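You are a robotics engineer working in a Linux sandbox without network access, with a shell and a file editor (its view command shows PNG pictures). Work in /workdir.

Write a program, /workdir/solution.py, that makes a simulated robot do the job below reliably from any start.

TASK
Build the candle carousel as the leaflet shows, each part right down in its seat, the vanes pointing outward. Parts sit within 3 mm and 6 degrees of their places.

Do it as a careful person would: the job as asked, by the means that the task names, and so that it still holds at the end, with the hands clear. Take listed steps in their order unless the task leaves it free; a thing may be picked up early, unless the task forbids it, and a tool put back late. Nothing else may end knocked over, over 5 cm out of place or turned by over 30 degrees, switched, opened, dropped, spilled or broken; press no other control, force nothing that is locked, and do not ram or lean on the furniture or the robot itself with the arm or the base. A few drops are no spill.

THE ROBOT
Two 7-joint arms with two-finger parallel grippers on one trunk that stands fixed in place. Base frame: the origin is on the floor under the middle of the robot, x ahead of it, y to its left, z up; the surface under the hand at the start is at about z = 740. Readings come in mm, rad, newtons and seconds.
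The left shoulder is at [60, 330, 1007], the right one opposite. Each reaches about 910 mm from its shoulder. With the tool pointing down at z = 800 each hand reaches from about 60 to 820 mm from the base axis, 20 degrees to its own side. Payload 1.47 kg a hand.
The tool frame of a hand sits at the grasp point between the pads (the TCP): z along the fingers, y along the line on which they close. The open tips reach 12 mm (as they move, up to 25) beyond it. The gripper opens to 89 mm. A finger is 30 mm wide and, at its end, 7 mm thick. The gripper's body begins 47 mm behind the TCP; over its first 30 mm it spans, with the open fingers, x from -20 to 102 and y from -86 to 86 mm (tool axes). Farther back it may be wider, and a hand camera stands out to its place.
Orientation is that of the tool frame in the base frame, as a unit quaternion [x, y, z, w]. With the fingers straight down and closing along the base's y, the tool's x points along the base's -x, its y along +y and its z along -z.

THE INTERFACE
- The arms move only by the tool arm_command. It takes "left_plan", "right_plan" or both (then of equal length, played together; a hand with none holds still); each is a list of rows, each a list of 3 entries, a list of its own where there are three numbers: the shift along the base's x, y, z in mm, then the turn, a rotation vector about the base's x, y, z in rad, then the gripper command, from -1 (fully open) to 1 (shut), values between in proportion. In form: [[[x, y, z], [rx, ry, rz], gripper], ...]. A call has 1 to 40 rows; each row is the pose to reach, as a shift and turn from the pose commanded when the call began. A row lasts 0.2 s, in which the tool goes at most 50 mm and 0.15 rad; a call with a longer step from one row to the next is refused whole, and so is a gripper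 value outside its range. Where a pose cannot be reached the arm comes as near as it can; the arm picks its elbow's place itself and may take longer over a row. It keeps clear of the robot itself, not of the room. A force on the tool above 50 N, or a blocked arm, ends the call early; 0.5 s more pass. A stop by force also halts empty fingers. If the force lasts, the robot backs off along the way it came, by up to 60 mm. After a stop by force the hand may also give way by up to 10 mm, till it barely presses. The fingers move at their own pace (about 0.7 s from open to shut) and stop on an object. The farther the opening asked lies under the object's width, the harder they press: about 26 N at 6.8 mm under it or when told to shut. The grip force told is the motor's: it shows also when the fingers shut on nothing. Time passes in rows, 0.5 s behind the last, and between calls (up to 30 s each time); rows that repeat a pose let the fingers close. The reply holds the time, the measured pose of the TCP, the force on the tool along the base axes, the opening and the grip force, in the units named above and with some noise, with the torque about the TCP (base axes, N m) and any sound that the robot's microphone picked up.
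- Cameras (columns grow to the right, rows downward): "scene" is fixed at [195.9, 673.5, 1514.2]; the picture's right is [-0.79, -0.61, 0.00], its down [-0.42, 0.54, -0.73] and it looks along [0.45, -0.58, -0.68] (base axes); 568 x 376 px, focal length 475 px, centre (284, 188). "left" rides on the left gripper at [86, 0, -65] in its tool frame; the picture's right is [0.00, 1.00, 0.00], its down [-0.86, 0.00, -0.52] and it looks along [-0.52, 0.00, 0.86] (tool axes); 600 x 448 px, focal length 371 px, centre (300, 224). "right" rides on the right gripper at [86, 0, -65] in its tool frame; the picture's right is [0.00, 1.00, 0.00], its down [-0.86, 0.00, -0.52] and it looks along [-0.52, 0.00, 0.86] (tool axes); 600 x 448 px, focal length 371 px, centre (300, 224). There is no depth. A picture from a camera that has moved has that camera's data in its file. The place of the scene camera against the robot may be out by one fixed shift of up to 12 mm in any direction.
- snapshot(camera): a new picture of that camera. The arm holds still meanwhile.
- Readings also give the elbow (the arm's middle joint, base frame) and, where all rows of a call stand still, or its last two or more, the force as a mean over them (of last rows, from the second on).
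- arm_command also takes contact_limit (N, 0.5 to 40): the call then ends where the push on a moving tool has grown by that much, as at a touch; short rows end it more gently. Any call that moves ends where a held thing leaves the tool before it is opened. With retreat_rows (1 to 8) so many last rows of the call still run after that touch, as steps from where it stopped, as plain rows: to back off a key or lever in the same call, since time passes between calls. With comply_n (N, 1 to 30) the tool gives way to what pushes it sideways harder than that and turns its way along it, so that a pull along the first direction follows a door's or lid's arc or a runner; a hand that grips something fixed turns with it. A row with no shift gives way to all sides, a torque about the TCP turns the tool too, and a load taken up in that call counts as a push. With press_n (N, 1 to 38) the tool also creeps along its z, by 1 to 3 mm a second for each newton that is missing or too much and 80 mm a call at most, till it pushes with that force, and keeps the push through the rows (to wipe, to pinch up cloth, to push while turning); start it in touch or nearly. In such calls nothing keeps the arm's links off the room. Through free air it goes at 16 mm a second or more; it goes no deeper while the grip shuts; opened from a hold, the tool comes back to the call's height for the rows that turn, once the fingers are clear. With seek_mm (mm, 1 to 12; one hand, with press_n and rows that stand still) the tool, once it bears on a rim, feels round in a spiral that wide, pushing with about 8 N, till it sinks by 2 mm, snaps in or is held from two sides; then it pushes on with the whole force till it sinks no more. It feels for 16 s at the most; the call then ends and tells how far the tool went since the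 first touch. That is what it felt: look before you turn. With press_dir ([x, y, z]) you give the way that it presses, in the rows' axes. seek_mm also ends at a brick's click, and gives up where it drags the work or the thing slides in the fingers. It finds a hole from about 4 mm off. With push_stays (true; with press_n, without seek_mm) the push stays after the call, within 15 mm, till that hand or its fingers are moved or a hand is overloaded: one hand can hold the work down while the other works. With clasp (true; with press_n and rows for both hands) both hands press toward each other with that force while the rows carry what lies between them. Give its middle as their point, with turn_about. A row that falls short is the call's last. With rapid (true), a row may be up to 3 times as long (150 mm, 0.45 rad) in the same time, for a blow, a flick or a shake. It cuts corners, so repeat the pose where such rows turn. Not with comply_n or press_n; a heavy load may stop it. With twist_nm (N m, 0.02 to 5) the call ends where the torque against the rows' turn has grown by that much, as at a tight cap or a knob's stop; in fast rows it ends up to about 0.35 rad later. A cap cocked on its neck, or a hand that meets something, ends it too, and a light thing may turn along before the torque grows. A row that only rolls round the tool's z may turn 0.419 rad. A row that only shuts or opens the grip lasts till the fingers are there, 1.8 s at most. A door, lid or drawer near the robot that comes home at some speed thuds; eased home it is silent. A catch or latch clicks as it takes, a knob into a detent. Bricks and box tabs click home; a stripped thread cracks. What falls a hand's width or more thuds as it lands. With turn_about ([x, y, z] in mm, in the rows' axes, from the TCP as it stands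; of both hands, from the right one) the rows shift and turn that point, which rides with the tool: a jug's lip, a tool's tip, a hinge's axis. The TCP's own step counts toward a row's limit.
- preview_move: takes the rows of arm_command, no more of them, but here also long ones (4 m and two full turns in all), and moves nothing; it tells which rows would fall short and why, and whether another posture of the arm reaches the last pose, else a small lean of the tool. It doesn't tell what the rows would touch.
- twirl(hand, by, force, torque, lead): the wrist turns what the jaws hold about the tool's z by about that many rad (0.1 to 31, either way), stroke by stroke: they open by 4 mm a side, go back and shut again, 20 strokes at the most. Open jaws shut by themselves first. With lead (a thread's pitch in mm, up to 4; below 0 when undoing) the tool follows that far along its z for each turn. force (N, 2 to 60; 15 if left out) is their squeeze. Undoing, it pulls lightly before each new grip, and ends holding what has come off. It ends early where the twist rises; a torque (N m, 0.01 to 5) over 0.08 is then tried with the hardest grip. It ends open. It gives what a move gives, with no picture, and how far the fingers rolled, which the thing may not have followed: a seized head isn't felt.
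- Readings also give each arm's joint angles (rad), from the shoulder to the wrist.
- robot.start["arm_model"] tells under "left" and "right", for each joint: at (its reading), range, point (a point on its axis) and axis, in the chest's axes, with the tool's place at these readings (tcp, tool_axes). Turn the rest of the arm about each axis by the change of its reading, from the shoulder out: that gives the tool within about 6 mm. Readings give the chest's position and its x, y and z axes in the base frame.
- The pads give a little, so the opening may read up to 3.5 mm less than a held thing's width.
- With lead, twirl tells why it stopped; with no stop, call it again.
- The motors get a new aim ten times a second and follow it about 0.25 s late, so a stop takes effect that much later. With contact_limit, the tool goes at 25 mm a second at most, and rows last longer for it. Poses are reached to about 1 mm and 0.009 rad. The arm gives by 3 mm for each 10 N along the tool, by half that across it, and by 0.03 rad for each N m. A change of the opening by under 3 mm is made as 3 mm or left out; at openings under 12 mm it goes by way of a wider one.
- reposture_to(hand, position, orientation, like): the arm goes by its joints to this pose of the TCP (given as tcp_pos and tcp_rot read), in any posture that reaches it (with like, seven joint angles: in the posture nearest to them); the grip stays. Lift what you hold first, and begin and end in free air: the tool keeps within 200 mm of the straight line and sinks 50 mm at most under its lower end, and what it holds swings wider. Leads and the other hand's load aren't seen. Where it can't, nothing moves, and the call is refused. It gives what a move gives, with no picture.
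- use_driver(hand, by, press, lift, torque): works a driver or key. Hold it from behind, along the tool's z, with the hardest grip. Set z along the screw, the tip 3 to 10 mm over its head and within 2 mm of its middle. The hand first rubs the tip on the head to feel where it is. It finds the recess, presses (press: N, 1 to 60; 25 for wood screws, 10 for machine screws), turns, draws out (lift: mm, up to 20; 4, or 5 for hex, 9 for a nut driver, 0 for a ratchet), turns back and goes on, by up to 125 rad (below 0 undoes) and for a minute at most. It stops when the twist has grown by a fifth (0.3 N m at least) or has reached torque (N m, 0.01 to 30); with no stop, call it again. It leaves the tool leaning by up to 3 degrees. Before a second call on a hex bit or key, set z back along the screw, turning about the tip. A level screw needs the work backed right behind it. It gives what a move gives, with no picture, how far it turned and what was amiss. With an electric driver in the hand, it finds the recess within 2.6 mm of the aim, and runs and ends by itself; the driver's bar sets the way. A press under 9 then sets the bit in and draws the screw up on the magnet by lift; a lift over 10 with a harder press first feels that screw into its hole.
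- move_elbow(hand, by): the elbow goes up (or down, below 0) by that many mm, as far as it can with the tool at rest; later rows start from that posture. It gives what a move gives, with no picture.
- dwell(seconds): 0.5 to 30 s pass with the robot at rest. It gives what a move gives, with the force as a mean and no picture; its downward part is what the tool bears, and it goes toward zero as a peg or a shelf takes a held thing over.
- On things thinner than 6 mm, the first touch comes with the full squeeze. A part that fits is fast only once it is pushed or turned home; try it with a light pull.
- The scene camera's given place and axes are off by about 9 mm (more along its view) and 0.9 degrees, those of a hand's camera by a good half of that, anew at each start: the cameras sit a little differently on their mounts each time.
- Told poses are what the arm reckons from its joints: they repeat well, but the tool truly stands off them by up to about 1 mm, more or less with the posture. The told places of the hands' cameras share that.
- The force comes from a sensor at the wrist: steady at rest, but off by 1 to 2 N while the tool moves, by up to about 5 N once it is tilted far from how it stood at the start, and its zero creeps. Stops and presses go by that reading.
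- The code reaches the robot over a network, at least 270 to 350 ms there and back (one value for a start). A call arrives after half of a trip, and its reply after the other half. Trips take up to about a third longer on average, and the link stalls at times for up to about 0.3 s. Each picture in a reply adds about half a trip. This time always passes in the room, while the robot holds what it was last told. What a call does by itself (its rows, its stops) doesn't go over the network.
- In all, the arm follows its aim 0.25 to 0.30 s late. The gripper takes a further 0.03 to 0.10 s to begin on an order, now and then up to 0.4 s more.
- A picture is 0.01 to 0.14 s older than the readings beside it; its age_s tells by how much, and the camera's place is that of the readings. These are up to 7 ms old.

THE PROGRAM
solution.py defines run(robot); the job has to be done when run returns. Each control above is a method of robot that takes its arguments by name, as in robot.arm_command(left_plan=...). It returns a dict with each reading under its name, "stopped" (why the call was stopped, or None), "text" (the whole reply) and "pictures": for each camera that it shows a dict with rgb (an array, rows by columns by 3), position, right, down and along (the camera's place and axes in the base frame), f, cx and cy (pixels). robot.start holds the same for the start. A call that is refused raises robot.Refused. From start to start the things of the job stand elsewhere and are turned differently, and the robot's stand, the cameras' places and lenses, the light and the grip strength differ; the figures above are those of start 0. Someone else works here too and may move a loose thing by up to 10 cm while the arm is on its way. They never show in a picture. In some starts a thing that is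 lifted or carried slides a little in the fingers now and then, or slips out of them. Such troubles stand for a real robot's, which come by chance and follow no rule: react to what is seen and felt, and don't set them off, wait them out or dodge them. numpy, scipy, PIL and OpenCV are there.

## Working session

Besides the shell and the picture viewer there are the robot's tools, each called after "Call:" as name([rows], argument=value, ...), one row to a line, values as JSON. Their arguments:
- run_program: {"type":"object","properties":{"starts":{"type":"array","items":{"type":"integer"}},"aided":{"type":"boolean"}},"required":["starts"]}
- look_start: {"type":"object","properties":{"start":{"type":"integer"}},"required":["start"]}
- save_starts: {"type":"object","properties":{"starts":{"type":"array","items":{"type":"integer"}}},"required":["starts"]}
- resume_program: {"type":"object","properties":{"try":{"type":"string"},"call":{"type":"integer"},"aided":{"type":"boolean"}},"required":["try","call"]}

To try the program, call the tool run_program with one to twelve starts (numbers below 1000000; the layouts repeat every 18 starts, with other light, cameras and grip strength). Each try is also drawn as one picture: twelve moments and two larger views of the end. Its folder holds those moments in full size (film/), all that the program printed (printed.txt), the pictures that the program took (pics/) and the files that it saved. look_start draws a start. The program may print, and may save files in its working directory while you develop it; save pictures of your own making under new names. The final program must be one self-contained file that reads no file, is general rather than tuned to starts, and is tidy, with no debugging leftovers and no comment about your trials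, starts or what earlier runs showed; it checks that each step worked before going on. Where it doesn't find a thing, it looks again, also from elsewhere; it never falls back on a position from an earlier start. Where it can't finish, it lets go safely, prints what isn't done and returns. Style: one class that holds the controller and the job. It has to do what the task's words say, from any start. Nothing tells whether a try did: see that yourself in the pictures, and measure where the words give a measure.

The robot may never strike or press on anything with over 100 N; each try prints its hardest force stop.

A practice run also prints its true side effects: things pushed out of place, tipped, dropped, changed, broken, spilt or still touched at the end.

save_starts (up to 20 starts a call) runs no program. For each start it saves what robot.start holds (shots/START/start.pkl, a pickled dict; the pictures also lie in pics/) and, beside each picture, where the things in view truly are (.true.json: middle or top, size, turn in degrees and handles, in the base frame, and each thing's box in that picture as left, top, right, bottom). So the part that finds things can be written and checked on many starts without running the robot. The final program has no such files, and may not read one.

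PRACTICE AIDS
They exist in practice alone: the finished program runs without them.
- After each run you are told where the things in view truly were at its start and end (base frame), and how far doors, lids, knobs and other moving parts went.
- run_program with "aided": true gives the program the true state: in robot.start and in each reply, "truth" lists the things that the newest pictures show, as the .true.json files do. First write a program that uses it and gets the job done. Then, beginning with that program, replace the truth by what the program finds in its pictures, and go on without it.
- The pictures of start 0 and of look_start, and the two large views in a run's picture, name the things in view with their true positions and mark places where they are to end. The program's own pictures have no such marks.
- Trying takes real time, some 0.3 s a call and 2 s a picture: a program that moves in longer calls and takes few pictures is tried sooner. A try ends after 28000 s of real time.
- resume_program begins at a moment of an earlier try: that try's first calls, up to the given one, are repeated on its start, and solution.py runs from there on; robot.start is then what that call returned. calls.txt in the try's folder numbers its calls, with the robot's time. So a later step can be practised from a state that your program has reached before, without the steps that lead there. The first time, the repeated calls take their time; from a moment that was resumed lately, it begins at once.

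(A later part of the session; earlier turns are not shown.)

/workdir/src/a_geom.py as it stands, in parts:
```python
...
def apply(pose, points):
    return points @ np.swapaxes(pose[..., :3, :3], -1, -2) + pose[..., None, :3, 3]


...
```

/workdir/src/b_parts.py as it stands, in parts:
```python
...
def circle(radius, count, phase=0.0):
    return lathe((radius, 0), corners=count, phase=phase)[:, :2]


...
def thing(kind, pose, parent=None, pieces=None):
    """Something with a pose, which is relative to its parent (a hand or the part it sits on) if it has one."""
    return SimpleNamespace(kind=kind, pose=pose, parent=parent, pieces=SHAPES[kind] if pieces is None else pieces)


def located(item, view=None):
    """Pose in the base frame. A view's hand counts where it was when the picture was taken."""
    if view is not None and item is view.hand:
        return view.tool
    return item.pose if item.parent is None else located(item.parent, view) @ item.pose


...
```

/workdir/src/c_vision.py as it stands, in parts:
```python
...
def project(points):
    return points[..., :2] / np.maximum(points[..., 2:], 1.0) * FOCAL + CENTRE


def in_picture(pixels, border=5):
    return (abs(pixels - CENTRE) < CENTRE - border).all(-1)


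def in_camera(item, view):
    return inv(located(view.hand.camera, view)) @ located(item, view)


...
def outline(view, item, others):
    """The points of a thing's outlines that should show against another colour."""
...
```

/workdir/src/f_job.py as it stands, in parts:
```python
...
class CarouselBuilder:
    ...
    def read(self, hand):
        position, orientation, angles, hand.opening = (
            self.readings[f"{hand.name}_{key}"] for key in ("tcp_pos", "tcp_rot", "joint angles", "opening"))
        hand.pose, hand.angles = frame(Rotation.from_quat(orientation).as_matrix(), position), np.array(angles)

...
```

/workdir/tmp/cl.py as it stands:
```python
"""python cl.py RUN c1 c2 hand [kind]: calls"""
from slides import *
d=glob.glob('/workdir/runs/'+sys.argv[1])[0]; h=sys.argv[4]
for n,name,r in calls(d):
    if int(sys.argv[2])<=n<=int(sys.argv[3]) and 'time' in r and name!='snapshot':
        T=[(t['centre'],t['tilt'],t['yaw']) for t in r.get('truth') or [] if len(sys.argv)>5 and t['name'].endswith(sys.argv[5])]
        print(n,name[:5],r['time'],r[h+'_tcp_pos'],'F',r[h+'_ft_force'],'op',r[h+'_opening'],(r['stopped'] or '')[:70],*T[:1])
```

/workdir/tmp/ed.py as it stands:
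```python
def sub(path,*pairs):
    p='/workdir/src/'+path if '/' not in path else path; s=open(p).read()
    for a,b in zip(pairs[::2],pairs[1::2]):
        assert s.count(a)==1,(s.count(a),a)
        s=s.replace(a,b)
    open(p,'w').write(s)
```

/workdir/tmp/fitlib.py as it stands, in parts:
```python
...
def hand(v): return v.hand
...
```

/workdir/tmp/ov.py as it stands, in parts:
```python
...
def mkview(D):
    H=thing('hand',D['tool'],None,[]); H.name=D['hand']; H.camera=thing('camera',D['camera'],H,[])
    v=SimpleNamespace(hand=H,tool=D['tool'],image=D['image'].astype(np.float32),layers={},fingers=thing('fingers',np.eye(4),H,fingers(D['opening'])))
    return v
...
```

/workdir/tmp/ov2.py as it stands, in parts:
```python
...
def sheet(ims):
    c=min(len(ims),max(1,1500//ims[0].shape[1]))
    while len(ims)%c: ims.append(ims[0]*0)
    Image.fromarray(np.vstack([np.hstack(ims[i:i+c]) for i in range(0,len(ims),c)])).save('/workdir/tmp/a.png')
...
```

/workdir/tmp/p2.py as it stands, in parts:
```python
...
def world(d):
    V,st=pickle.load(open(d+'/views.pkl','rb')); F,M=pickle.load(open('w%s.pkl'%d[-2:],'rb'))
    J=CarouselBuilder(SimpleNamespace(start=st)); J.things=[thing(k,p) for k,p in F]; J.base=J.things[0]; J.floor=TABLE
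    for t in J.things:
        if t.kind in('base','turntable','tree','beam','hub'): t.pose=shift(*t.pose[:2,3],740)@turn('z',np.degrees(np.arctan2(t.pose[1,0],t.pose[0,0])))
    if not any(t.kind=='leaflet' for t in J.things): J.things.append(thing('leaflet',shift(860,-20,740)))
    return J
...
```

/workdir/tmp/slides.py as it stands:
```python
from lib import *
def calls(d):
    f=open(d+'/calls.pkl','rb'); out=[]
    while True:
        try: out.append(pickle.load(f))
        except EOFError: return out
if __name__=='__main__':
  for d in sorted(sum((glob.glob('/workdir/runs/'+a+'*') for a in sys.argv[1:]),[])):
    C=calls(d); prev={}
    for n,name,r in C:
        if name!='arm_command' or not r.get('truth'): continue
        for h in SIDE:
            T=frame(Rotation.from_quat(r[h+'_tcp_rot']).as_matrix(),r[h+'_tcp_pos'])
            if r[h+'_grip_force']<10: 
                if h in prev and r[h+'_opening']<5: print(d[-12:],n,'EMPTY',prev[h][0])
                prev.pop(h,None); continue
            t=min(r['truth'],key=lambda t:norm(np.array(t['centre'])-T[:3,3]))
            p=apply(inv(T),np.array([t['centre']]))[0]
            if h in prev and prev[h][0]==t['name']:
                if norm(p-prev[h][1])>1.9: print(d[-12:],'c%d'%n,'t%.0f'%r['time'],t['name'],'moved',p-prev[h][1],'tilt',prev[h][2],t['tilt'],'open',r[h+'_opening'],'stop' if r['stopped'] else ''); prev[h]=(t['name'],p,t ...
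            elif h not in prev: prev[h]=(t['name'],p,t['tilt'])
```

Call:
run_program(starts=[4,6,54,57,64,70,61,62], aided=true)

```text
start 4: the program ran to its end; ended at 1106 s after 497 calls; force stops 0; side effects: none; picture: runs/015_start4/film.png
truly, at the start (base frame, mm): carousel base middle [566.0, 64.0, 760.0], turned -88.0 degrees; carousel turntable middle [459.0, 294.0, 756.0], turned -114.0 degrees; little fir tree middle [540.0, 509.0, 768.0], turned -61.0 degrees; little fir tree middle [719.0, 223.0, 768.0], turned -38.0 degrees; little fir tree middle [461.0, 554.0, 768.0], turned -87.0 degrees; carousel pillar middle [623.0, 335.0, 830.0], turned -90.0 degrees; carousel pillar middle [623.0, 275.0, 830.0], turned -90.0 degrees; cross beam middle [563.0, 348.0, 747.0], turned -100.0 degrees; brass spindle middle [624.0, 393.0, 826.0], turned -90.0 degrees; carousel candle middle [458.0, -325.0, 778.0], turned -90.0 degrees; carousel candle middle [508.0, -325.0, 778.0], turned -90.0 degrees; carousel candle middle [558.0, -325.0, 778.0], turned -90.0 degrees; carousel candle middle [608.0, -325.0, 778.0], turned -90.0 degrees; vane hub middle [348.0, 358.0, 748.0], turned -8.0 degrees; carousel vane middle [335.0, -126.0, 747.0], turned -81.0 degrees; carousel vane middle [440.0, -165.0, 762.0], turned 0.0 degrees
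truly, at the end (base frame, mm): carousel base middle [566.0, 64.0, 760.0], turned -88.0 degrees; carousel turntable middle [566.0, 64.0, 780.0], turned -134.0 degrees; little fir tree middle [574.0, 93.0, 793.0], turned -69.0 degrees; little fir tree middle [538.0, 55.0, 793.0], turned -68.0 degrees; little fir tree middle [588.0, 43.0, 793.0], turned -116.0 degrees; carousel pillar middle [569.0, -2.0, 822.0], turned -116.0 degrees; carousel pillar middle [564.0, 130.0, 822.0], turned -103.0 degrees; cross beam middle [566.0, 64.0, 889.0], turned -88.0 degrees; brass spindle middle [567.0, 64.0, 855.0], turned -133.0 degrees; carousel candle middle [628.0, 6.0, 798.0], turned -102.0 degrees; carousel candle middle [508.0, 1.0, 798.0], turned -55.0 degrees; carousel candle middle [504.0, 122.0, 798.0], turned -58.0 degrees; vane hub middle [567.0, 64.0, 922.0], turned -42.0 degrees; carousel vane middle [519.0, 108.0, 931.0], turned 138.0 degrees; carousel vane middle [629.0, 84.0, 931.0], turned 18.0 degrees; carousel vane middle [505.0, 43.0, 931.0], turned -162.0 degrees
Setback: the vane slipped out of the fingers
The carousel is built.

start 6: the program ran to its end; ended at 1057 s after 516 calls; force stops 0; side effects: none; picture: runs/015_start6/film.png
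truly, at the start (base frame, mm): carousel base middle [569.0, 4.0, 760.0], turned -19.0 degrees; carousel turntable middle [594.0, 277.0, 756.0], turned 175.0 degrees; little fir tree middle [588.0, 189.0, 768.0], turned -15.0 degrees; little fir tree middle [566.0, 411.0, 768.0], turned -76.0 degrees; little fir tree middle [507.0, 184.0, 768.0], turned 92.0 degrees; carousel pillar middle [723.0, 235.0, 830.0], turned -90.0 degrees; carousel pillar middle [723.0, 175.0, 830.0], turned -90.0 degrees; cross beam middle [784.0, 72.0, 747.0], turned 99.0 degrees; brass spindle middle [724.0, 293.0, 826.0], turned -90.0 degrees; carousel candle middle [558.0, -425.0, 778.0], turned -90.0 degrees; carousel candle middle [608.0, -425.0, 778.0], turned -90.0 degrees; carousel candle middle [658.0, -425.0, 778.0], turned -90.0 degrees; carousel candle middle [708.0, -425.0, 778.0], turned -90.0 degrees; vane hub middle [481.0, 313.0, 748.0], turned 38.0 degrees; carousel vane middle [540.0, -195.0, 762.0], turned 0.0 degrees; carousel vane middle [540.0, -265.0, 762.0], turned 0.0 degrees
truly, at the end (base frame, mm): carousel base middle [569.0, 4.0, 760.0], turned -19.0 degrees; carousel turntable middle [569.0, 3.0, 780.0], turned 155.0 degrees; little fir tree middle [552.0, 28.0, 793.0], turned -10.0 degrees; little fir tree middle [557.0, -24.0, 793.0], turned -115.0 degrees; little fir tree middle [599.0, 6.0, 793.0], turned 64.0 degrees; carousel pillar middle [507.0, 26.0, 822.0], turned -121.0 degrees; carousel pillar middle [631.0, -18.0, 822.0], turned -107.0 degrees; cross beam middle [569.0, 4.0, 889.0], turned 161.0 degrees; brass spindle middle [570.0, 4.0, 855.0], turned -126.0 degrees; carousel candle middle [606.0, -73.0, 798.0], turned -154.0 degrees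; carousel candle middle [532.0, 80.0, 798.0], turned -21.0 degrees; carousel candle middle [492.0, -33.0, 798.0], turned -124.0 degrees; vane hub middle [570.0, 3.0, 922.0], turned 11.0 degrees; carousel vane middle [634.0, 16.0, 930.0], turned 11.0 degrees; carousel vane middle [506.0, -9.0, 931.0], turned -169.0 degrees; carousel vane middle [592.0, 65.0, 931.0], turned 71.0 degrees
The carousel is built.

start 54: the program ran to its end; ended at 1119 s after 512 calls; force stops 0; side effects: none; picture: runs/015_start54/film.png
truly, at the start (base frame, mm): carousel base middle [667.0, -84.0, 760.0], turned 82.0 degrees; carousel turntable middle [580.0, 193.0, 756.0], turned -100.0 degrees; little fir tree middle [383.0, 59.0, 768.0], turned -62.0 degrees; little fir tree middle [728.0, 295.0, 768.0], turned 70.0 degrees; little fir tree middle [743.0, 173.0, 768.0], turned 177.0 degrees; carousel pillar middle [673.0, 185.0, 830.0], turned -90.0 degrees; carousel pillar middle [673.0, 125.0, 830.0], turned -90.0 degrees; cross beam middle [675.0, 443.0, 747.0], turned -141.0 degrees; brass spindle middle [674.0, 243.0, 826.0], turned -90.0 degrees; carousel candle middle [508.0, -475.0, 778.0], turned -90.0 degrees; carousel candle middle [558.0, -475.0, 778.0], turned -90.0 degrees; carousel candle middle [608.0, -475.0, 778.0], turned -90.0 degrees; carousel candle middle [658.0, -475.0, 778.0], turned -90.0 degrees; vane hub middle [807.0, 260.0, 748.0], turned -130.0 degrees; carousel vane middle [431.0, -83.0, 747.0], turned -163.0 degrees; carousel vane middle [490.0, -315.0, 762.0], turned 0.0 degrees
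truly, at the end (base frame, mm): carousel base middle [635.0, -92.0, 760.0], turned 73.0 degrees; carousel turntable middle [636.0, -92.0, 780.0], turned -74.0 degrees; little fir tree middle [665.0, -84.0, 793.0], turned -135.0 degrees; little fir tree middle [629.0, -122.0, 793.0], turned 40.0 degrees; little fir tree middle [614.0, -72.0, 793.0], turned 162.0 degrees; carousel pillar middle [617.0, -155.0, 822.0], turned -125.0 degrees; carousel pillar middle [654.0, -29.0, 822.0], turned -105.0 degrees; cross beam middle [636.0, -93.0, 889.0], turned 73.0 degrees; brass spindle middle [636.0, -92.0, 855.0], turned -121.0 degrees; carousel candle middle [710.0, -52.0, 798.0], turned -92.0 degrees; carousel candle middle [676.0, -167.0, 798.0], turned -77.0 degrees; carousel candle middle [595.0, -17.0, 798.0], turned 58.0 degrees; carousel candle middle [561.0, -133.0, 798.0], turned -61.0 degrees; vane hub middle [636.0, -92.0, 922.0], turned -151.0 degrees; carousel vane middle [693.0, -125.0, 931.0], turned -31.0 degrees; carousel vane middle [693.0, -60.0, 930.0], turned 29.0 degrees
The carousel is built.

start 57: the program ran to its end; ended at 1236 s after 562 calls; force stops 0; side effects: none; picture: runs/015_start57/film.png
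truly, at the start (base frame, mm): carousel base middle [614.0, -33.0, 760.0], turned -82.0 degrees; carousel turntable middle [559.0, 201.0, 756.0], turned 144.0 degrees; little fir tree middle [442.0, 316.0, 768.0], turned 1.0 degrees; little fir tree middle [766.0, 126.0, 768.0], turned 125.0 degrees; little fir tree middle [868.0, 346.0, 768.0], turned 6.0 degrees; carousel pillar middle [723.0, 235.0, 830.0], turned -90.0 degrees; carousel pillar middle [723.0, 175.0, 830.0], turned -90.0 degrees; cross beam middle [577.0, 314.0, 747.0], turned -172.0 degrees; brass spindle middle [724.0, 293.0, 826.0], turned -90.0 degrees; carousel candle middle [558.0, -425.0, 778.0], turned -90.0 degrees; carousel candle middle [608.0, -425.0, 778.0], turned -90.0 degrees; carousel candle middle [658.0, -425.0, 778.0], turned -90.0 degrees; carousel candle middle [708.0, -425.0, 778.0], turned -90.0 degrees; vane hub middle [811.0, 248.0, 748.0], turned -166.0 degrees; carousel vane middle [442.0, -182.0, 747.0], turned -93.0 degrees; carousel vane middle [562.0, -199.0, 747.0], turned -3.0 degrees
truly, at the end (base frame, mm): carousel base middle [614.0, -33.0, 760.0], turned -82.0 degrees; carousel turntable middle [615.0, -33.0, 780.0], turned 128.0 degrees; little fir tree middle [642.0, -44.0, 793.0], turned 22.0 degrees; little fir tree middle [610.0, -4.0, 793.0], turned -3.0 degrees; little fir tree middle [591.0, -52.0, 793.0], turned -120.0 degrees; carousel pillar middle [605.0, 32.0, 822.0], turned -110.0 degrees; carousel pillar middle [624.0, -99.0, 822.0], turned -112.0 degrees; cross beam middle [615.0, -33.0, 889.0], turned 98.0 degrees; brass spindle middle [615.0, -34.0, 855.0], turned -127.0 degrees; carousel candle middle [682.0, -84.0, 798.0], turned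 -112.0 degrees; carousel candle middle [665.0, 35.0, 798.0], turned -52.0 degrees; carousel candle middle [563.0, -101.0, 798.0], turned 86.0 degrees; carousel candle middle [546.0, 18.0, 798.0], turned -52.0 degrees; vane hub middle [616.0, -33.0, 922.0], turned 158.0 degrees; carousel vane middle [606.0, 31.0, 931.0], turned 98.0 degrees; carousel vane middle [625.0, -98.0, 931.0], turned -82.0 degrees
The carousel is built.

start 64: the program ran to its end; ended at 1147 s after 513 calls; force stops 0; side effects: none; picture: runs/015_start64/film.png
truly, at the start (base frame, mm): carousel base middle [655.0, -35.0, 760.0], turned -87.0 degrees; carousel turntable middle [450.0, -38.0, 756.0], turned 90.0 degrees; little fir tree middle [433.0, 117.0, 768.0], turned -39.0 degrees; little fir tree middle [522.0, 232.0, 768.0], turned 22.0 degrees; little fir tree middle [853.0, 271.0, 768.0], turned -157.0 degrees; carousel pillar middle [723.0, 185.0, 830.0], turned -90.0 degrees; carousel pillar middle [723.0, 125.0, 830.0], turned -90.0 degrees; cross beam middle [626.0, 195.0, 747.0], turned -87.0 degrees; brass spindle middle [724.0, 243.0, 826.0], turned -90.0 degrees; carousel candle middle [558.0, -475.0, 778.0], turned -90.0 degrees; carousel candle middle [608.0, -475.0, 778.0], turned -90.0 degrees; carousel candle middle [658.0, -475.0, 778.0], turned -90.0 degrees; carousel candle middle [708.0, -475.0, 778.0], turned -90.0 degrees; vane hub middle [754.0, 429.0, 748.0], turned 175.0 degrees; carousel vane middle [559.0, -226.0, 747.0], turned 66.0 degrees; carousel vane middle [435.0, -335.0, 747.0], turned 79.0 degrees
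truly, at the end (base frame, mm): carousel base middle [627.0, -56.0, 760.0], turned -92.0 degrees; carousel turntable middle [627.0, -57.0, 780.0], turned 58.0 degrees; little fir tree middle [626.0, -87.0, 793.0], turned -43.0 degrees; little fir tree middle [602.0, -41.0, 793.0], turned -174.0 degrees; carousel pillar middle [625.0, -122.0, 822.0], turned -135.0 degrees; carousel pillar middle [629.0, 10.0, 822.0], turned -105.0 degrees; cross beam middle [627.0, -57.0, 889.0], turned -92.0 degrees; brass spindle middle [627.0, -57.0, 855.0], turned -107.0 degrees; carousel candle middle [685.0, -118.0, 798.0], turned -121.0 degrees; carousel candle middle [689.0, 2.0, 798.0], turned -60.0 degrees; carousel candle middle [569.0, 6.0, 798.0], turned -47.0 degrees; carousel candle middle [565.0, -114.0, 798.0], turned -62.0 degrees; vane hub middle [627.0, -57.0, 922.0], turned 133.0 degrees; carousel vane middle [672.0, -104.0, 931.0], turned -47.0 degrees; carousel vane middle [608.0, -120.0, 931.0], turned -107.0 degrees; carousel vane middle [646.0, 6.0, 931.0], turned 73.0 degrees
The carousel is built.

start 70: the program ran to its end; ended at 1400 s after 650 calls; force stops 0; side effects: none; picture: runs/015_start70/film.png
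truly, at the start (base frame, mm): carousel base middle [658.0, 17.0, 760.0], turned -94.0 degrees; carousel turntable middle [541.0, 267.0, 756.0], turned 173.0 degrees; little fir tree middle [574.0, 167.0, 768.0], turned 109.0 degrees; little fir tree middle [672.0, 168.0, 768.0], turned -93.0 degrees; little fir tree middle [812.0, 286.0, 768.0], turned 130.0 degrees; carousel pillar middle [723.0, 285.0, 830.0], turned -90.0 degrees; carousel pillar middle [723.0, 225.0, 830.0], turned -90.0 degrees; cross beam middle [640.0, 295.0, 747.0], turned -91.0 degrees; brass spindle middle [724.0, 343.0, 826.0], turned -90.0 degrees; carousel candle middle [558.0, -375.0, 778.0], turned -90.0 degrees; carousel candle middle [608.0, -375.0, 778.0], turned -90.0 degrees; carousel candle middle [658.0, -375.0, 778.0], turned -90.0 degrees; carousel candle middle [708.0, -375.0, 778.0], turned -90.0 degrees; vane hub middle [491.0, 374.0, 748.0], turned 146.0 degrees; carousel vane middle [455.0, -51.0, 747.0], turned 108.0 degrees; carousel vane middle [542.0, -193.0, 747.0], turned 61.0 degrees
truly, at the end (base frame, mm): carousel base middle [625.0, 1.0, 760.0], turned -100.0 degrees; carousel turntable middle [626.0, 1.0, 780.0], turned 154.0 degrees; little fir tree middle [656.0, 4.0, 793.0], turned 112.0 degrees; little fir tree middle [613.0, -26.0, 793.0], turned -59.0 degrees; little fir tree middle [609.0, 26.0, 793.0], turned 135.0 degrees; carousel pillar middle [614.0, -64.0, 822.0], turned -132.0 degrees; carousel pillar middle [638.0, 66.0, 822.0], turned -115.0 degrees; cross beam middle [626.0, 2.0, 889.0], turned -100.0 degrees; brass spindle middle [626.0, 1.0, 855.0], turned -130.0 degrees; carousel candle middle [698.0, 17.0, 779.0], turned -113.0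 degrees; carousel candle middle [606.0, -340.0, 757.0], turned 115.0 degrees; carousel candle middle [658.0, -375.0, 778.0], turned -90.0 degrees; carousel candle middle [708.0, -375.0, 778.0], turned -90.0 degrees; vane hub middle [491.0, 374.0, 748.0], turned 146.0 degrees; carousel vane middle [455.0, -51.0, 747.0], turned 108.0 degrees; carousel vane middle [542.0, -193.0, 747.0], turned 61.0 degrees
Setback: the candle doesn't go into its seat
Setback: the candle has been moved
Setback: the candle doesn't go into its seat
Setback: the grip on the candle isn't right
Setback: a candle isn't right down in its seat
Setback: the grip on the candle isn't right
Setback: the grip on the candle isn't right
Not in their seats: candle, candle, candle, candle, hub, vane, vane, vane, vane, vane, vane

start 61: the program ran to its end; ended at 1039 s after 474 calls; force stops 0; side effects: none; picture: runs/015_start61/film.png
truly, at the start (base frame, mm): carousel base middle [632.0, 35.0, 760.0], turned -158.0 degrees; carousel turntable middle [816.0, 420.0, 756.0], turned -19.0 degrees; little fir tree middle [546.0, 508.0, 768.0], turned -57.0 degrees; little fir tree middle [725.0, 228.0, 768.0], turned -106.0 degrees; little fir tree middle [579.0, 356.0, 768.0], turned -18.0 degrees; carousel pillar middle [673.0, 285.0, 830.0], turned -90.0 degrees; carousel pillar middle [673.0, 225.0, 830.0], turned -90.0 degrees; cross beam middle [549.0, 271.0, 747.0], turned -13.0 degrees; brass spindle middle [674.0, 343.0, 826.0], turned -90.0 degrees; carousel candle middle [508.0, -375.0, 778.0], turned -90.0 degrees; carousel candle middle [558.0, -375.0, 778.0], turned -90.0 degrees; carousel candle middle [608.0, -375.0, 778.0], turned -90.0 degrees; carousel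 candle middle [658.0, -375.0, 778.0], turned -90.0 degrees; vane hub middle [394.0, 194.0, 748.0], turned 98.0 degrees; carousel vane middle [490.0, -145.0, 762.0], turned 0.0 degrees; carousel vane middle [490.0, -215.0, 762.0], turned 0.0 degrees
truly, at the end (base frame, mm): carousel base middle [632.0, 34.0, 760.0], turned -158.0 degrees; carousel turntable middle [632.0, 34.0, 780.0], turned -49.0 degrees; little fir tree middle [655.0, 54.0, 793.0], turned -74.0 degrees; little fir tree middle [604.0, 43.0, 793.0], turned -7.0 degrees; little fir tree middle [638.0, 5.0, 793.0], turned -22.0 degrees; carousel pillar middle [694.0, 59.0, 822.0], turned -111.0 degrees; carousel pillar middle [571.0, 10.0, 822.0], turned -111.0 degrees; cross beam middle [632.0, 34.0, 889.0], turned 22.0 degrees; brass spindle middle [632.0, 34.0, 855.0], turned -113.0 degrees; carousel candle middle [710.0, 1.0, 798.0], turned -176.0 degrees; carousel candle middle [666.0, 112.0, 798.0], turned 23.0 degrees; carousel candle middle [598.0, -44.0, 798.0], turned -97.0 degrees; carousel candle middle [554.0, 68.0, 798.0], turned 5.0 degrees; vane hub middle [632.0, 33.0, 922.0], turned 99.0 degrees; carousel vane middle [581.0, -7.0, 931.0], turned -141.0 degrees; carousel vane middle [623.0, 98.0, 931.0], turned 99.0 degrees
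The carousel is built.

start 62: the program ran to its end; ended at 1056 s after 477 calls; force stops 0; side effects: none; picture: runs/015_start62/film.png
truly, at the start (base frame, mm): carousel base middle [552.0, 100.0, 760.0], turned 93.0 degrees; carousel turntable middle [479.0, 361.0, 756.0], turned -6.0 degrees; little fir tree middle [533.0, 551.0, 768.0], turned 41.0 degrees; little fir tree middle [739.0, 234.0, 768.0], turned 68.0 degrees; little fir tree middle [742.0, 344.0, 768.0], turned 118.0 degrees; carousel pillar middle [673.0, 335.0, 830.0], turned -90.0 degrees; carousel pillar middle [673.0, 275.0, 830.0], turned -90.0 degrees; cross beam middle [557.0, 363.0, 747.0], turned -88.0 degrees; brass spindle middle [674.0, 393.0, 826.0], turned -90.0 degrees; carousel candle middle [508.0, -325.0, 778.0], turned -90.0 degrees; carousel candle middle [558.0, -325.0, 778.0], turned -90.0 degrees; carousel candle middle [608.0, -325.0, 778.0], turned -90.0 degrees; carousel candle middle [658.0, -325.0, 778.0], turned -90.0 degrees; vane hub middle [461.0, 262.0, 748.0], turned -99.0 degrees; carousel vane middle [490.0, -95.0, 762.0], turned 0.0 degrees; carousel vane middle [490.0, -165.0, 762.0], turned 0.0 degrees
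truly, at the end (base frame, mm): carousel base middle [552.0, 100.0, 760.0], turned 93.0 degrees; carousel turntable middle [552.0, 100.0, 780.0], turned -45.0 degrees; little fir tree middle [573.0, 121.0, 793.0], turned -4.0 degrees; little fir tree middle [560.0, 71.0, 793.0], turned 101.0 degrees; little fir tree middle [523.0, 107.0, 793.0], turned 4.0 degrees; carousel pillar middle [556.0, 34.0, 822.0], turned -120.0 degrees; carousel pillar middle [548.0, 166.0, 822.0], turned -104.0 degrees; cross beam middle [552.0, 100.0, 889.0], turned -87.0 degrees; brass spindle middle [551.0, 99.0, 855.0], turned -117.0 degrees; carousel candle middle [616.0, 44.0, 798.0], turned -118.0 degrees; carousel candle middle [495.0, 36.0, 798.0], turned -56.0 degrees; carousel candle middle [488.0, 156.0, 798.0], turned -42.0 degrees; vane hub middle [552.0, 99.0, 922.0], turned -118.0 degrees; carousel vane middle [583.0, 157.0, 930.0], turned 62.0 degrees; carousel vane middle [617.0, 101.0, 931.0], turned 2.0 degrees; carousel vane middle [486.0, 97.0, 931.0], turned -178.0 degrees
Setback: the turntable has been moved
The carousel is built.
```

```bash
cd /workdir; cp -r src tmp/src_015; cat > tmp/dg.py <<'E'
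import sys,glob,re
for d in sorted(sum((glob.glob('/workdir/runs/'+a+'*') for a in sys.argv[1:]),[])):
    try: L=open(d+'/log.txt').read().split('\n')
    except OSError: continue
    out=[]; mins={}; tries=0
    for l in L:
        w=l.split()
        if len(w)<4: 
            continue
        tag=w[3]; at=w[1]
        def low(k,v):
            if v<mins.get(k,(9,))[0]: mins[k]=(v,at,w[4] if k!='assembly' else '')
        if tag=='try':
            tries=tries+1 if w[5]!='(0' or w[6]!='0)' else 1
        if tag in('DOWN','AGAIN') and tries>1: out.append(f'{at}:{w[4]}x{tries}'); tries=0
        if tag in('AGAIN','TROUBLE','BASE','RELAY','DRAG','astray','DROP','PUSH','TURN') or 'Traceback' in l: out.append(at+':'+' '.join(w[3:])[:75 if tag!='astray' else 50])
        if tag=='missing' and w[4]!='{}': out.append(' '.join(w[3:]))
        if tag=='SEARCH' and w[4]!='{}': out.append(at+':'+' '.join(w[3:6]))
        if tag=='PLAN' and (float(w[6])>9.5 or abs(int(w[8]))>36): out.append(f'{at}:PLAN {w[4]} {w[6]} p{w[8]}')
        if tag=='refit' and int(w[6])>15: low('refit',float(w[5]))
        if tag=='assembly': low('assembly',float(w[4]))
        if tag=='load': low('load',float(w[5]))
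        if tag=='SEATED' and int(w[6])>40: low('seated',float(w[5]))
    print(d[14:],'|',*[f'{k} {v[0]} {v[1]} {v[2]};' for k,v in mins.items()]); print('    '+' | '.join(out)[:int(1500)])
E
python tmp/dg.py 015
```

```text
015_start4 | refit 0.58 p51 pillar; load 0.72 p54 pillar; assembly 0.64 p178 ; seated 0.51 p186 pillar;
    p92:PLAN candle 16.10 p50 | p156:RELAY vane right 4.70 [391.09 255.52 751.5 ] | p159:astray right [ -0.16 -0.49 -19.24 -0.05 -0.13 -0.0 | p159:TROUBLE the vane slipped out of the fingers | p170:RELAY vane right 6.20 [388.58 254.94 751.49]
015_start54 | refit 0.55 p60 pillar; load 0.64 p72 pillar; assembly 0.59 p64 ; seated 0.54 p189 pillar;
    missing {'spindle': 1} | p93:DRAG left 3.04 [-44. 0.] | p175:RELAY vane left 5.80 [388.47 -9.49 751.73]
015_start57 | refit 0.65 p61 pillar; load 0.75 p80 beam; assembly 0.59 p192 ; seated 0.57 p192 beam;
    missing {'pillar rack': 1} | p91:spindlex3 | p115:candlex2 | p166:RELAY vane right 7.00 [487.92 213.37 752.36] | p177:RELAY vane right 5.40 [521.68 226.28 752.09]
015_start6 | refit 0.53 p59 pillar; load 0.34 p81 spindle; assembly 0.59 p31 ; seated 0.31 p179 turntable;
    p31:treex2 | p81:spindlex3 | p164:RELAY vane right 8.00 [487.94 256.21 752.04]
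015_start61 | refit 0.49 p51 pillar; load 0.7 p63 pillar; assembly 0.6 p169 ; seated 0.42 p176 pillar;
    p81:spindlex3
015_start62 | refit 0.01 p20 turntable; load 0.48 p51 tree; assembly 0.6 p165 ; seated 0.64 p182 spindle;
    p20:TROUBLE the turntable has been moved | p86:spindlex3 | p97:PLAN candle 16.40 p50 | p161:PLAN vane 9.90 p-16
015_start64 | refit 0.51 p59 pillar; load 0.68 p63 pillar; assembly 0.57 p63 ; seated 0.56 p181 pillar;
    p92:DRAG left 3.12 [-38.11 -22. ] | p94:PLAN candle 18.50 p50 | p99:candlex8 | p166:RELAY vane right 7.40 [501.54 192.56 751.48]
015_start70 | refit 0.27 p101 candle; load 0.38 p135 candle; assembly 0.5 p137 ; seated 0.12 p139 candle;
    p81:spindlex3 | p84:DRAG left 3.08 [-42.5 -11.39] | p86:PLAN candle 8.90 p55 | p91:candlex13 | p91:AGAIN candle | p94:candlex13 | p94:AGAIN candle | p97:candlex13 | p97:AGAIN candle | p98:TROUBLE the candle doesn't go into its seat | p98:PLAN candle 9.90 p55 | p101:TROUBLE the candle has been moved | p104:SEARCH {'candle': 1} | p116:PLAN candle 11.40 p55 | p121:candlex13 | p121:AGAIN candle | p124:candlex13 | p124:AGAIN candle | p127:candlex13 | p127:AGAIN candle | p128:TROUBLE the candle doesn't go into its seat | p128:PLAN candle 12.00 p55 | p131:TROUBLE the grip on the candle isn't right | p131:PLAN candle 9.90 p-45 | p139:TROUBLE a candle isn't right down in its seat | p142:PLAN candle 13.40 p55 | p145:TROUBLE the grip on the candle isn't right | p145:PLAN candle 14.20 p55 | p148:TROUBLE the grip on the candle isn't right
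```

```bash
cd /workdir; grep -v "reposture" runs/015_start70/log.txt | grep -A19 "p86 .*PLAN" | cut -c1-150;  for s in 57 6 61 62 70; do grep -h "try spindle\|load spindle" runs/015_start$s/log.txt | cut -d' ' -f2,4- | cut -c1-125 | sed 's/spindle//' | awk '/load/{print substr($0,1,62)} /try/{printf "%s %s %s | ", $1,$3,$4}'; echo; done; cd tmp; python ov2.py 015_start70 89 90 91 k=candle,base 170,130,420,448 x2
```

```text
525/937 p86 c246 PLAN candle right 8.90 pitch 55
540/950 p87 c250 refit candle 0.89 37 [ 1.72 -0.44  0.    0.   -0.   -0.03] [ 0.05  0.   -0.01]
544/954 p88 c252 refit candle 0.95 39 [-1.31 -0.76 -0.    0.   -0.   -0.8 ] [ 0.01 -0.04 -0.03]
546/957 p89 c254 refit candle 0.82 40 [-0.31  0.11 -0.    0.   -0.   -0.41] [-0.09  0.05  0.06]
549/959 p89 c255 gripped candle 13.90 [ 0.45  0.14 -0.39 -0.33  0.07  0.52]
556/969 p90 c258 load candle 0.53 [ 0.26 -0.08 -0.    0.01  0.05 -0.  ] 0.53 [ 0.51 -0.06  0.18  0.    0.19 -0.  ]
556/970 p90 c258 assembly 0.72 263 [ 0.25  0.08 -0.35 -0.    0.   -0.22]
560/975 p91 c260 load candle 0.55 [ 0.16 -0.   -0.    0.01  0.05 -0.  ] 1.00 [ 7.57  0.1  -1.16 -0.08  7.42  0.  ]
560/975 p91 c260 assembly 0.73 635 [-0.15 -0.03 -0.59 -0.   -0.    0.18]
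564/984 p91 c262 try candle (0 0) [-0.29 -0.39  0.27] [0.23 0.14 1.02]
569/995 p91 c265 try candle (1 0) [-0.15  0.4   0.08] [ 0.09 -0.04  0.39]
574/1007 p91 c268 try candle (-1 0) [-0.35  0.45 -1.02] [ 0.32  0.18 -0.02]
579/1016 p91 c271 try candle (0 1) [-0.83  0.01 -0.52] [-0.5  -0.13  0.18]
584/1027 p91 c274 try candle (0 -1) [-0.29  0.13  0.46] [0.13 0.09 0.  ]
590/1037 p91 c277 try candle (2 0.50) [ 0.12 -0.31 -0.28] [ 0.31 -0.6   0.13]
595/1047 p91 c280 try candle (-2 -0.50) [0.27 1.05 0.12] [ 0.69 -0.1  -0.08]
600/1056 p91 c283 try candle (-1.60 1.30) [-0.61 -0.02 -0.32] [-0.67  0.27 -0.12]
605/1066 p91 c286 try candle (1.60 -1.30) [0.12 0.06 0.73] [ 0.14 -0.23  0.32]
610/1075 p91 c289 try candle (3.20 0) [-0.45  0.11 -0.4 ] [ 0.01 -0.02  0.53]
616/1086 p91 c292 try candle (-3.20 0) [-0.31 -0.33  0.04] [ 0.12 -0.04 -0.22]
p88 load  0.81 [-2.15 -0.47 -0.03  0.2  -1.03 -0.  ] 0.76 [-1.
p89 load  0.89 [-1.41 -0.13 -0.01  0.04 -0.64 -0.01] 0.87 [-2.
p90 load  0.88 [-1.33  0.01 -0.01 -0.01 -0.6  -0.  ] 0.87 [-2.
p90 (0 0) | p90 (1 0) | p90 (-1 0) | p90 (0 1) | p90 (0 -1) | p90 (2 0.50) | p90 (-2 -0.50) | p91 load  0.86 [-1.64  0.03 -0.02 -0.02 -0.59 -0.  ] 0.85 [-2.
p91 (0 0) | p91 (1 0) | p91 (-1 0) | 
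p78 load  0.92 [-1.11 -0.1  -0.    0.04 -0.48  0.  ] 0.92 [-0.
p79 load  0.66 [-0.39 -0.28  0.    0.08 -0.28 -0.  ] 0.62 [-1.
p80 load  0.57 [-0.41 -0.22  0.    0.06 -0.28 -0.  ] 0.57 [-2.
p80 (0 0) | p80 (1 0) | p80 (-1 0) | p80 (0 1) | p80 (0 -1) | p80 (2 0.50) | p80 (-2 -0.50) | p80 (-1.60 1.30) | p81 load  0.34 [-0.02  0.01 -0.01  0.03  0.14  0.  ] 0.39 [ 1.
p81 (0 0) | p81 (1 0) | p81 (-1 0) | 
p78 load  0.78 [-0.63  0.06 -0.01 -0.02 -0.28 -0.  ] 0.80 [ 0.
p79 load  0.94 [-1.71  0.18 -0.02 -0.09 -0.72 -0.  ] 0.96 [-3.
p80 load  0.90 [-1.57  0.21 -0.02 -0.1  -0.67 -0.  ] 0.93 [-3.
p80 (0 0) | p80 (1 0) | p81 load  0.85 [-2.37  0.27 -0.04 -0.11 -1.02 -0.  ] 0.90 [-2.
p81 (0 0) | p81 (1 0) | p81 (-1 0) | 
p83 load  0.96 [-1.38 -0.01  0.   -0.01 -0.7  -0.  ] 0.97 [-1.
p84 load  0.97 [-1.2  -0.03  0.01  0.02 -0.53 -0.  ] 0.97 [-1.
p85 load  0.94 [-1.94 -0.04  0.    0.02 -0.83  0.  ] 0.93 [-3.
p85 (0 0) | p86 load  0.93 [-1.71  0.06  0.   -0.02 -0.74  0.  ] 0.90 [-4.
p86 (0 0) | p86 (1 0) | p86 (-1 0) | 
p78 load  0.95 [-2.67 -0.17 -0.07  0.07 -1.23  0.  ] 0.95 [-2.
p79 load  0.91 [-0.02  0.04 -0.   -0.01 -0.01  0.  ] 0.93 [-0.
p80 load  0.94 [ 0.34 -0.09  0.    0.03  0.13  0.  ] 0.95 [ 0.
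p80 (0 0) | p80 (1 0) | p80 (-1 0) | p80 (0 1) | p80 (0 -1) | p80 (2 0.50) | p80 (-2 -0.50) | p81 load  0.89 [-0.3  -0.09 -0.    0.04 -0.04  0.  ] 0.88 [-0.
p81 (0 0) | p81 (1 0) | p81 (-1 0) | 
```

View /workdir/tmp/a.png

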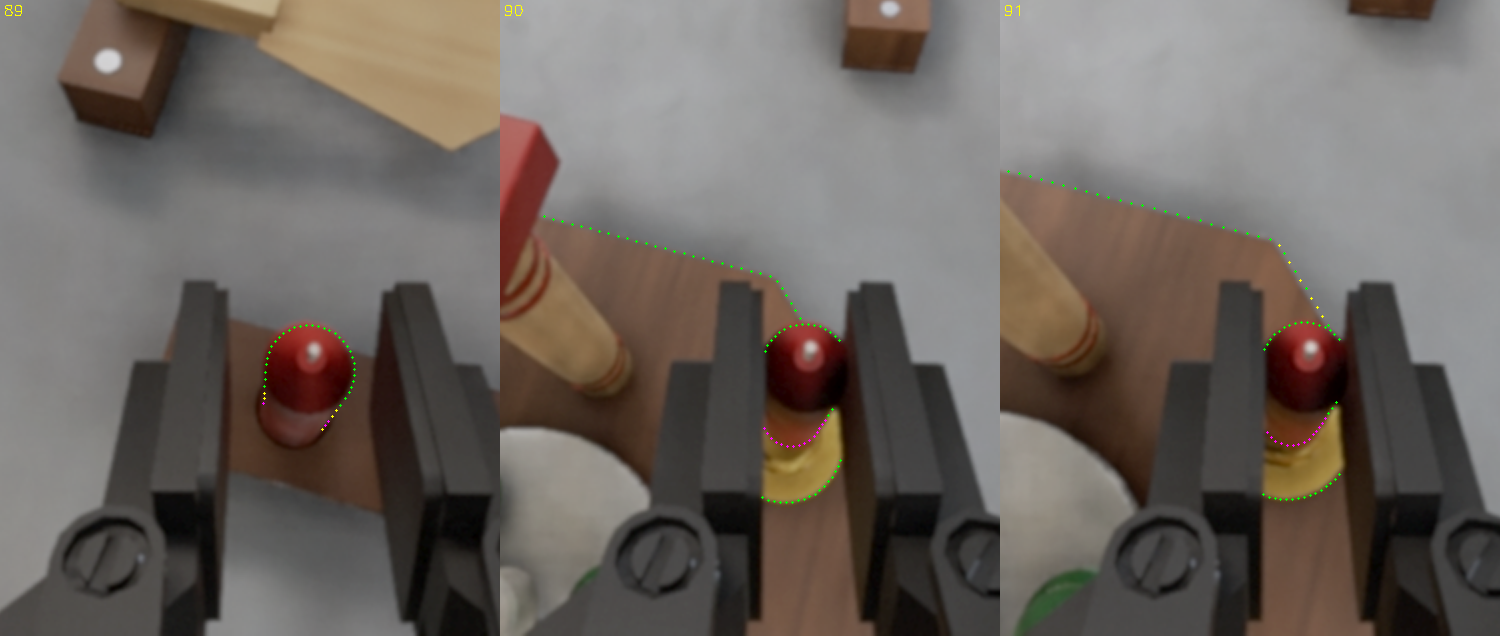

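```bash
cd /workdir/tmp; cat > s3.py <<'E'
from ov2 import *
d='/workdir/runs/014_start57'; ims=[]
for n in range(104,130):
    D=world(d,n); v=mkview(D); p=inv(located(v.hand.camera,v))@np.array([650,308,760,1.]); c=project(p[:3])
    if in_picture(c,90) and p[2]<400 and len(ims)<3:
        c=c.astype(int); print(n,p[2]); ims.append(cv2.resize(np.clip(v.image*1.3,0,255).astype(np.uint8)[c[1]-90:c[1]+90,c[0]-100:c[0]+100] if c[0]>100 else None,None,fx=2.5,fy=2.5,interpolation=cv2.INTER_CUBIC))
sheet(ims)
E
python s3.py
```

```text
104 310.750409841805
105 331.3649629651226
106 339.9563921020592
```

View /workdir/tmp/a.png

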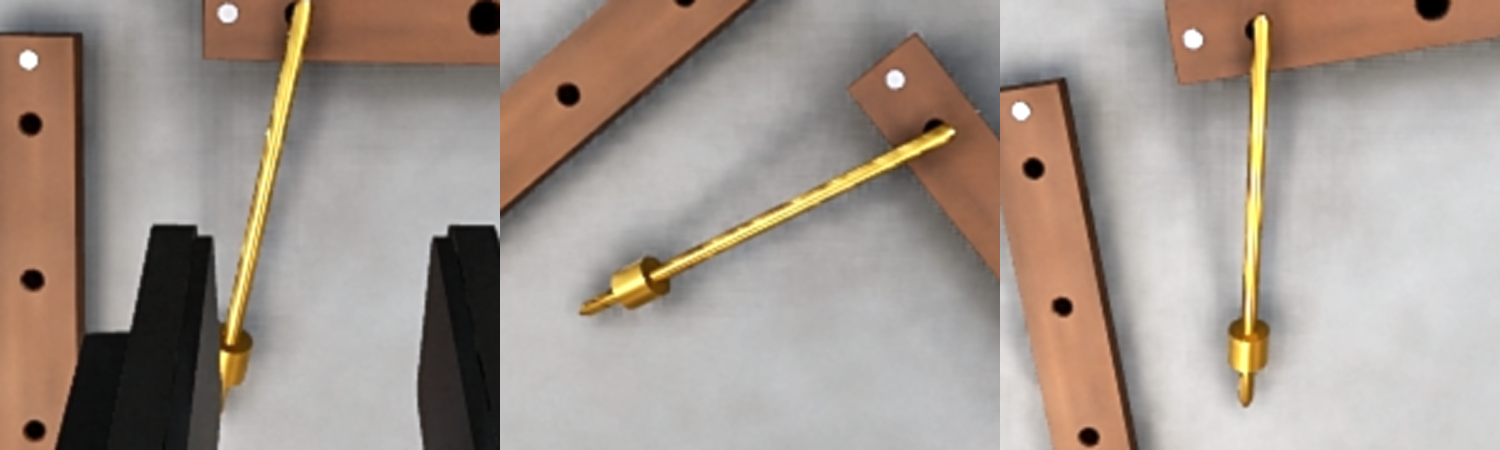

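```bash
cd /workdir/tmp; cat > s4.py <<'E'
from ov import *
import re
for d in sorted(sum((glob.glob('/workdir/runs/'+a+'*') for a in sys.argv[2:]),[])):
    out={}
    for l in open(d+'/log.txt'):
        m=re.match(r'\S+ p(\d+) c\d+ try %s \((\S+) (\S+)\) \[(.*?)\] \[(.*?)\]'%sys.argv[1],l)
        if not m: continue
        n=int(m.group(1)); D=world(d,n); v=mkview(D); T=D['things']
        held=[p for k,p,h in T if h][0]
        car={'spindle':'beam','candle':'base','pillar':'base','tree':'turntable'}[sys.argv[1]]
        B=[p for k,p,h in T if k==car][0]; s=B[:3,:3].T@(located(v.hand.camera,v)[:3,3]-held[:3,3]); a=s[:2]/norm(s[:2]); e=np.array(m.group(5).split(),float)
        out.setdefault(n,['p%d %d°'%(n,np.degrees(np.arctan2(norm(s[:2]),s[2])))]).append('(%.1f %.1f)%s'%(float(m.group(2))+e[:2]@a,float(m.group(3))+e[:2]@(a[::-1]*(-1,1)),'IN' if e[2]<-4 else ''))
    for o in out.values(): print(d[-11:],*o)
E
python s4.py spindle 015 014_start59 014_start64
```

```text
014_start59 p80 21° (-0.8 0.6)IN
014_start59 p81 21° (0.7 -0.2)IN
014_start64 p93 14° (1.2 0.4) (0.6 0.9) (-0.8 -1.3)IN
014_start64 p94 15° (-0.9 -0.1)IN
/015_start4 p80 22° (0.1 0.6)IN
/015_start4 p81 22° (-0.4 -0.4)IN
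015_start54 p89 10° (1.5 0.7) (0.2 -0.2)IN
015_start54 p90 10° (0.3 0.3)IN
015_start57 p90 18° (0.7 0.1) (1.7 0.5) (-0.7 -0.9) (0.4 0.8) (0.5 -0.2) (1.6 1.1) (-2.5 -0.8)IN
015_start57 p91 18° (0.5 0.1) (1.4 -0.2) (-1.2 0.5)IN
/015_start6 p80 20° (0.3 0.3) (1.7 -0.8) (-0.8 0.3) (-1.4 0.7) (0.3 -1.6) (1.9 1.6) (-1.2 -1.5) (-2.5 1.6)IN
/015_start6 p81 20° (-0.0 0.1) (1.5 -0.2) (-0.9 0.3)IN
015_start61 p80 16° (0.9 -0.2) (-0.6 -0.4)IN
015_start61 p81 17° (1.4 0.3) (1.0 0.6) (-1.9 -0.3)IN
015_start62 p85 20° (-0.3 0.1)IN
015_start62 p86 20° (0.4 0.9) (0.8 -1.2) (-1.7 0.5)IN
015_start64 p80 15° (-0.2 0.2)IN
015_start64 p81 16° (-0.8 0.4)IN
015_start70 p80 12° (1.4 0.5) (1.4 0.2) (-0.6 -0.5) (0.5 1.0) (-0.8 -0.1) (3.3 -0.1) (-2.8 -1.4)IN
015_start70 p81 12° (0.1 0.2) (1.2 0.3) (-2.0 -0.6)IN
```

```bash
cd /workdir/tmp; cat > s5.py <<'E'
from ov2 import *
ims=[]
for d,n in (('015_start57',88),('015_start57',89),('015_start57',90),('015_start70',78),('015_start70',79),('015_start70',80),('015_start6',78),('015_start6',79),('015_start6',80),('015_start6',81)):
    d='/workdir/runs/'+d
    D=world(d,n); v=mkview(D); N=world(d,n+1); T=[thing(k,p) for k,p,h in N['things']]; it=[t for t in T if t.kind=='spindle'][0]
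    it.pose=D['tool']@inv(N['tool'])@it.pose if any(h for k,p,h in N['things']) else [p for k,p,h in D['things'] if h][0]
    c=project(in_camera(it,v)[:3,3]).astype(int); S=8
    im=cv2.resize(np.clip(v.image*1.4,0,255).astype(np.uint8),None,fx=S,fy=S,interpolation=cv2.INTER_CUBIC)
    for t in T:
      if t.kind in('spindle','beam','turntable'):
        for p in project(apply(in_camera(t,v),outline(v,t,[]).points)): cv2.circle(im,tuple(int(x) for x in (p+0.5)*S),2,(0,255,255) if t is it else (0,255,0),-1)
    ims.append(im[(c[1]-26)*S:(c[1]+22)*S,(c[0]-18)*S:(c[0]+18)*S])
sheet(ims)
E
python s5.py
```

```text
(no output)
```

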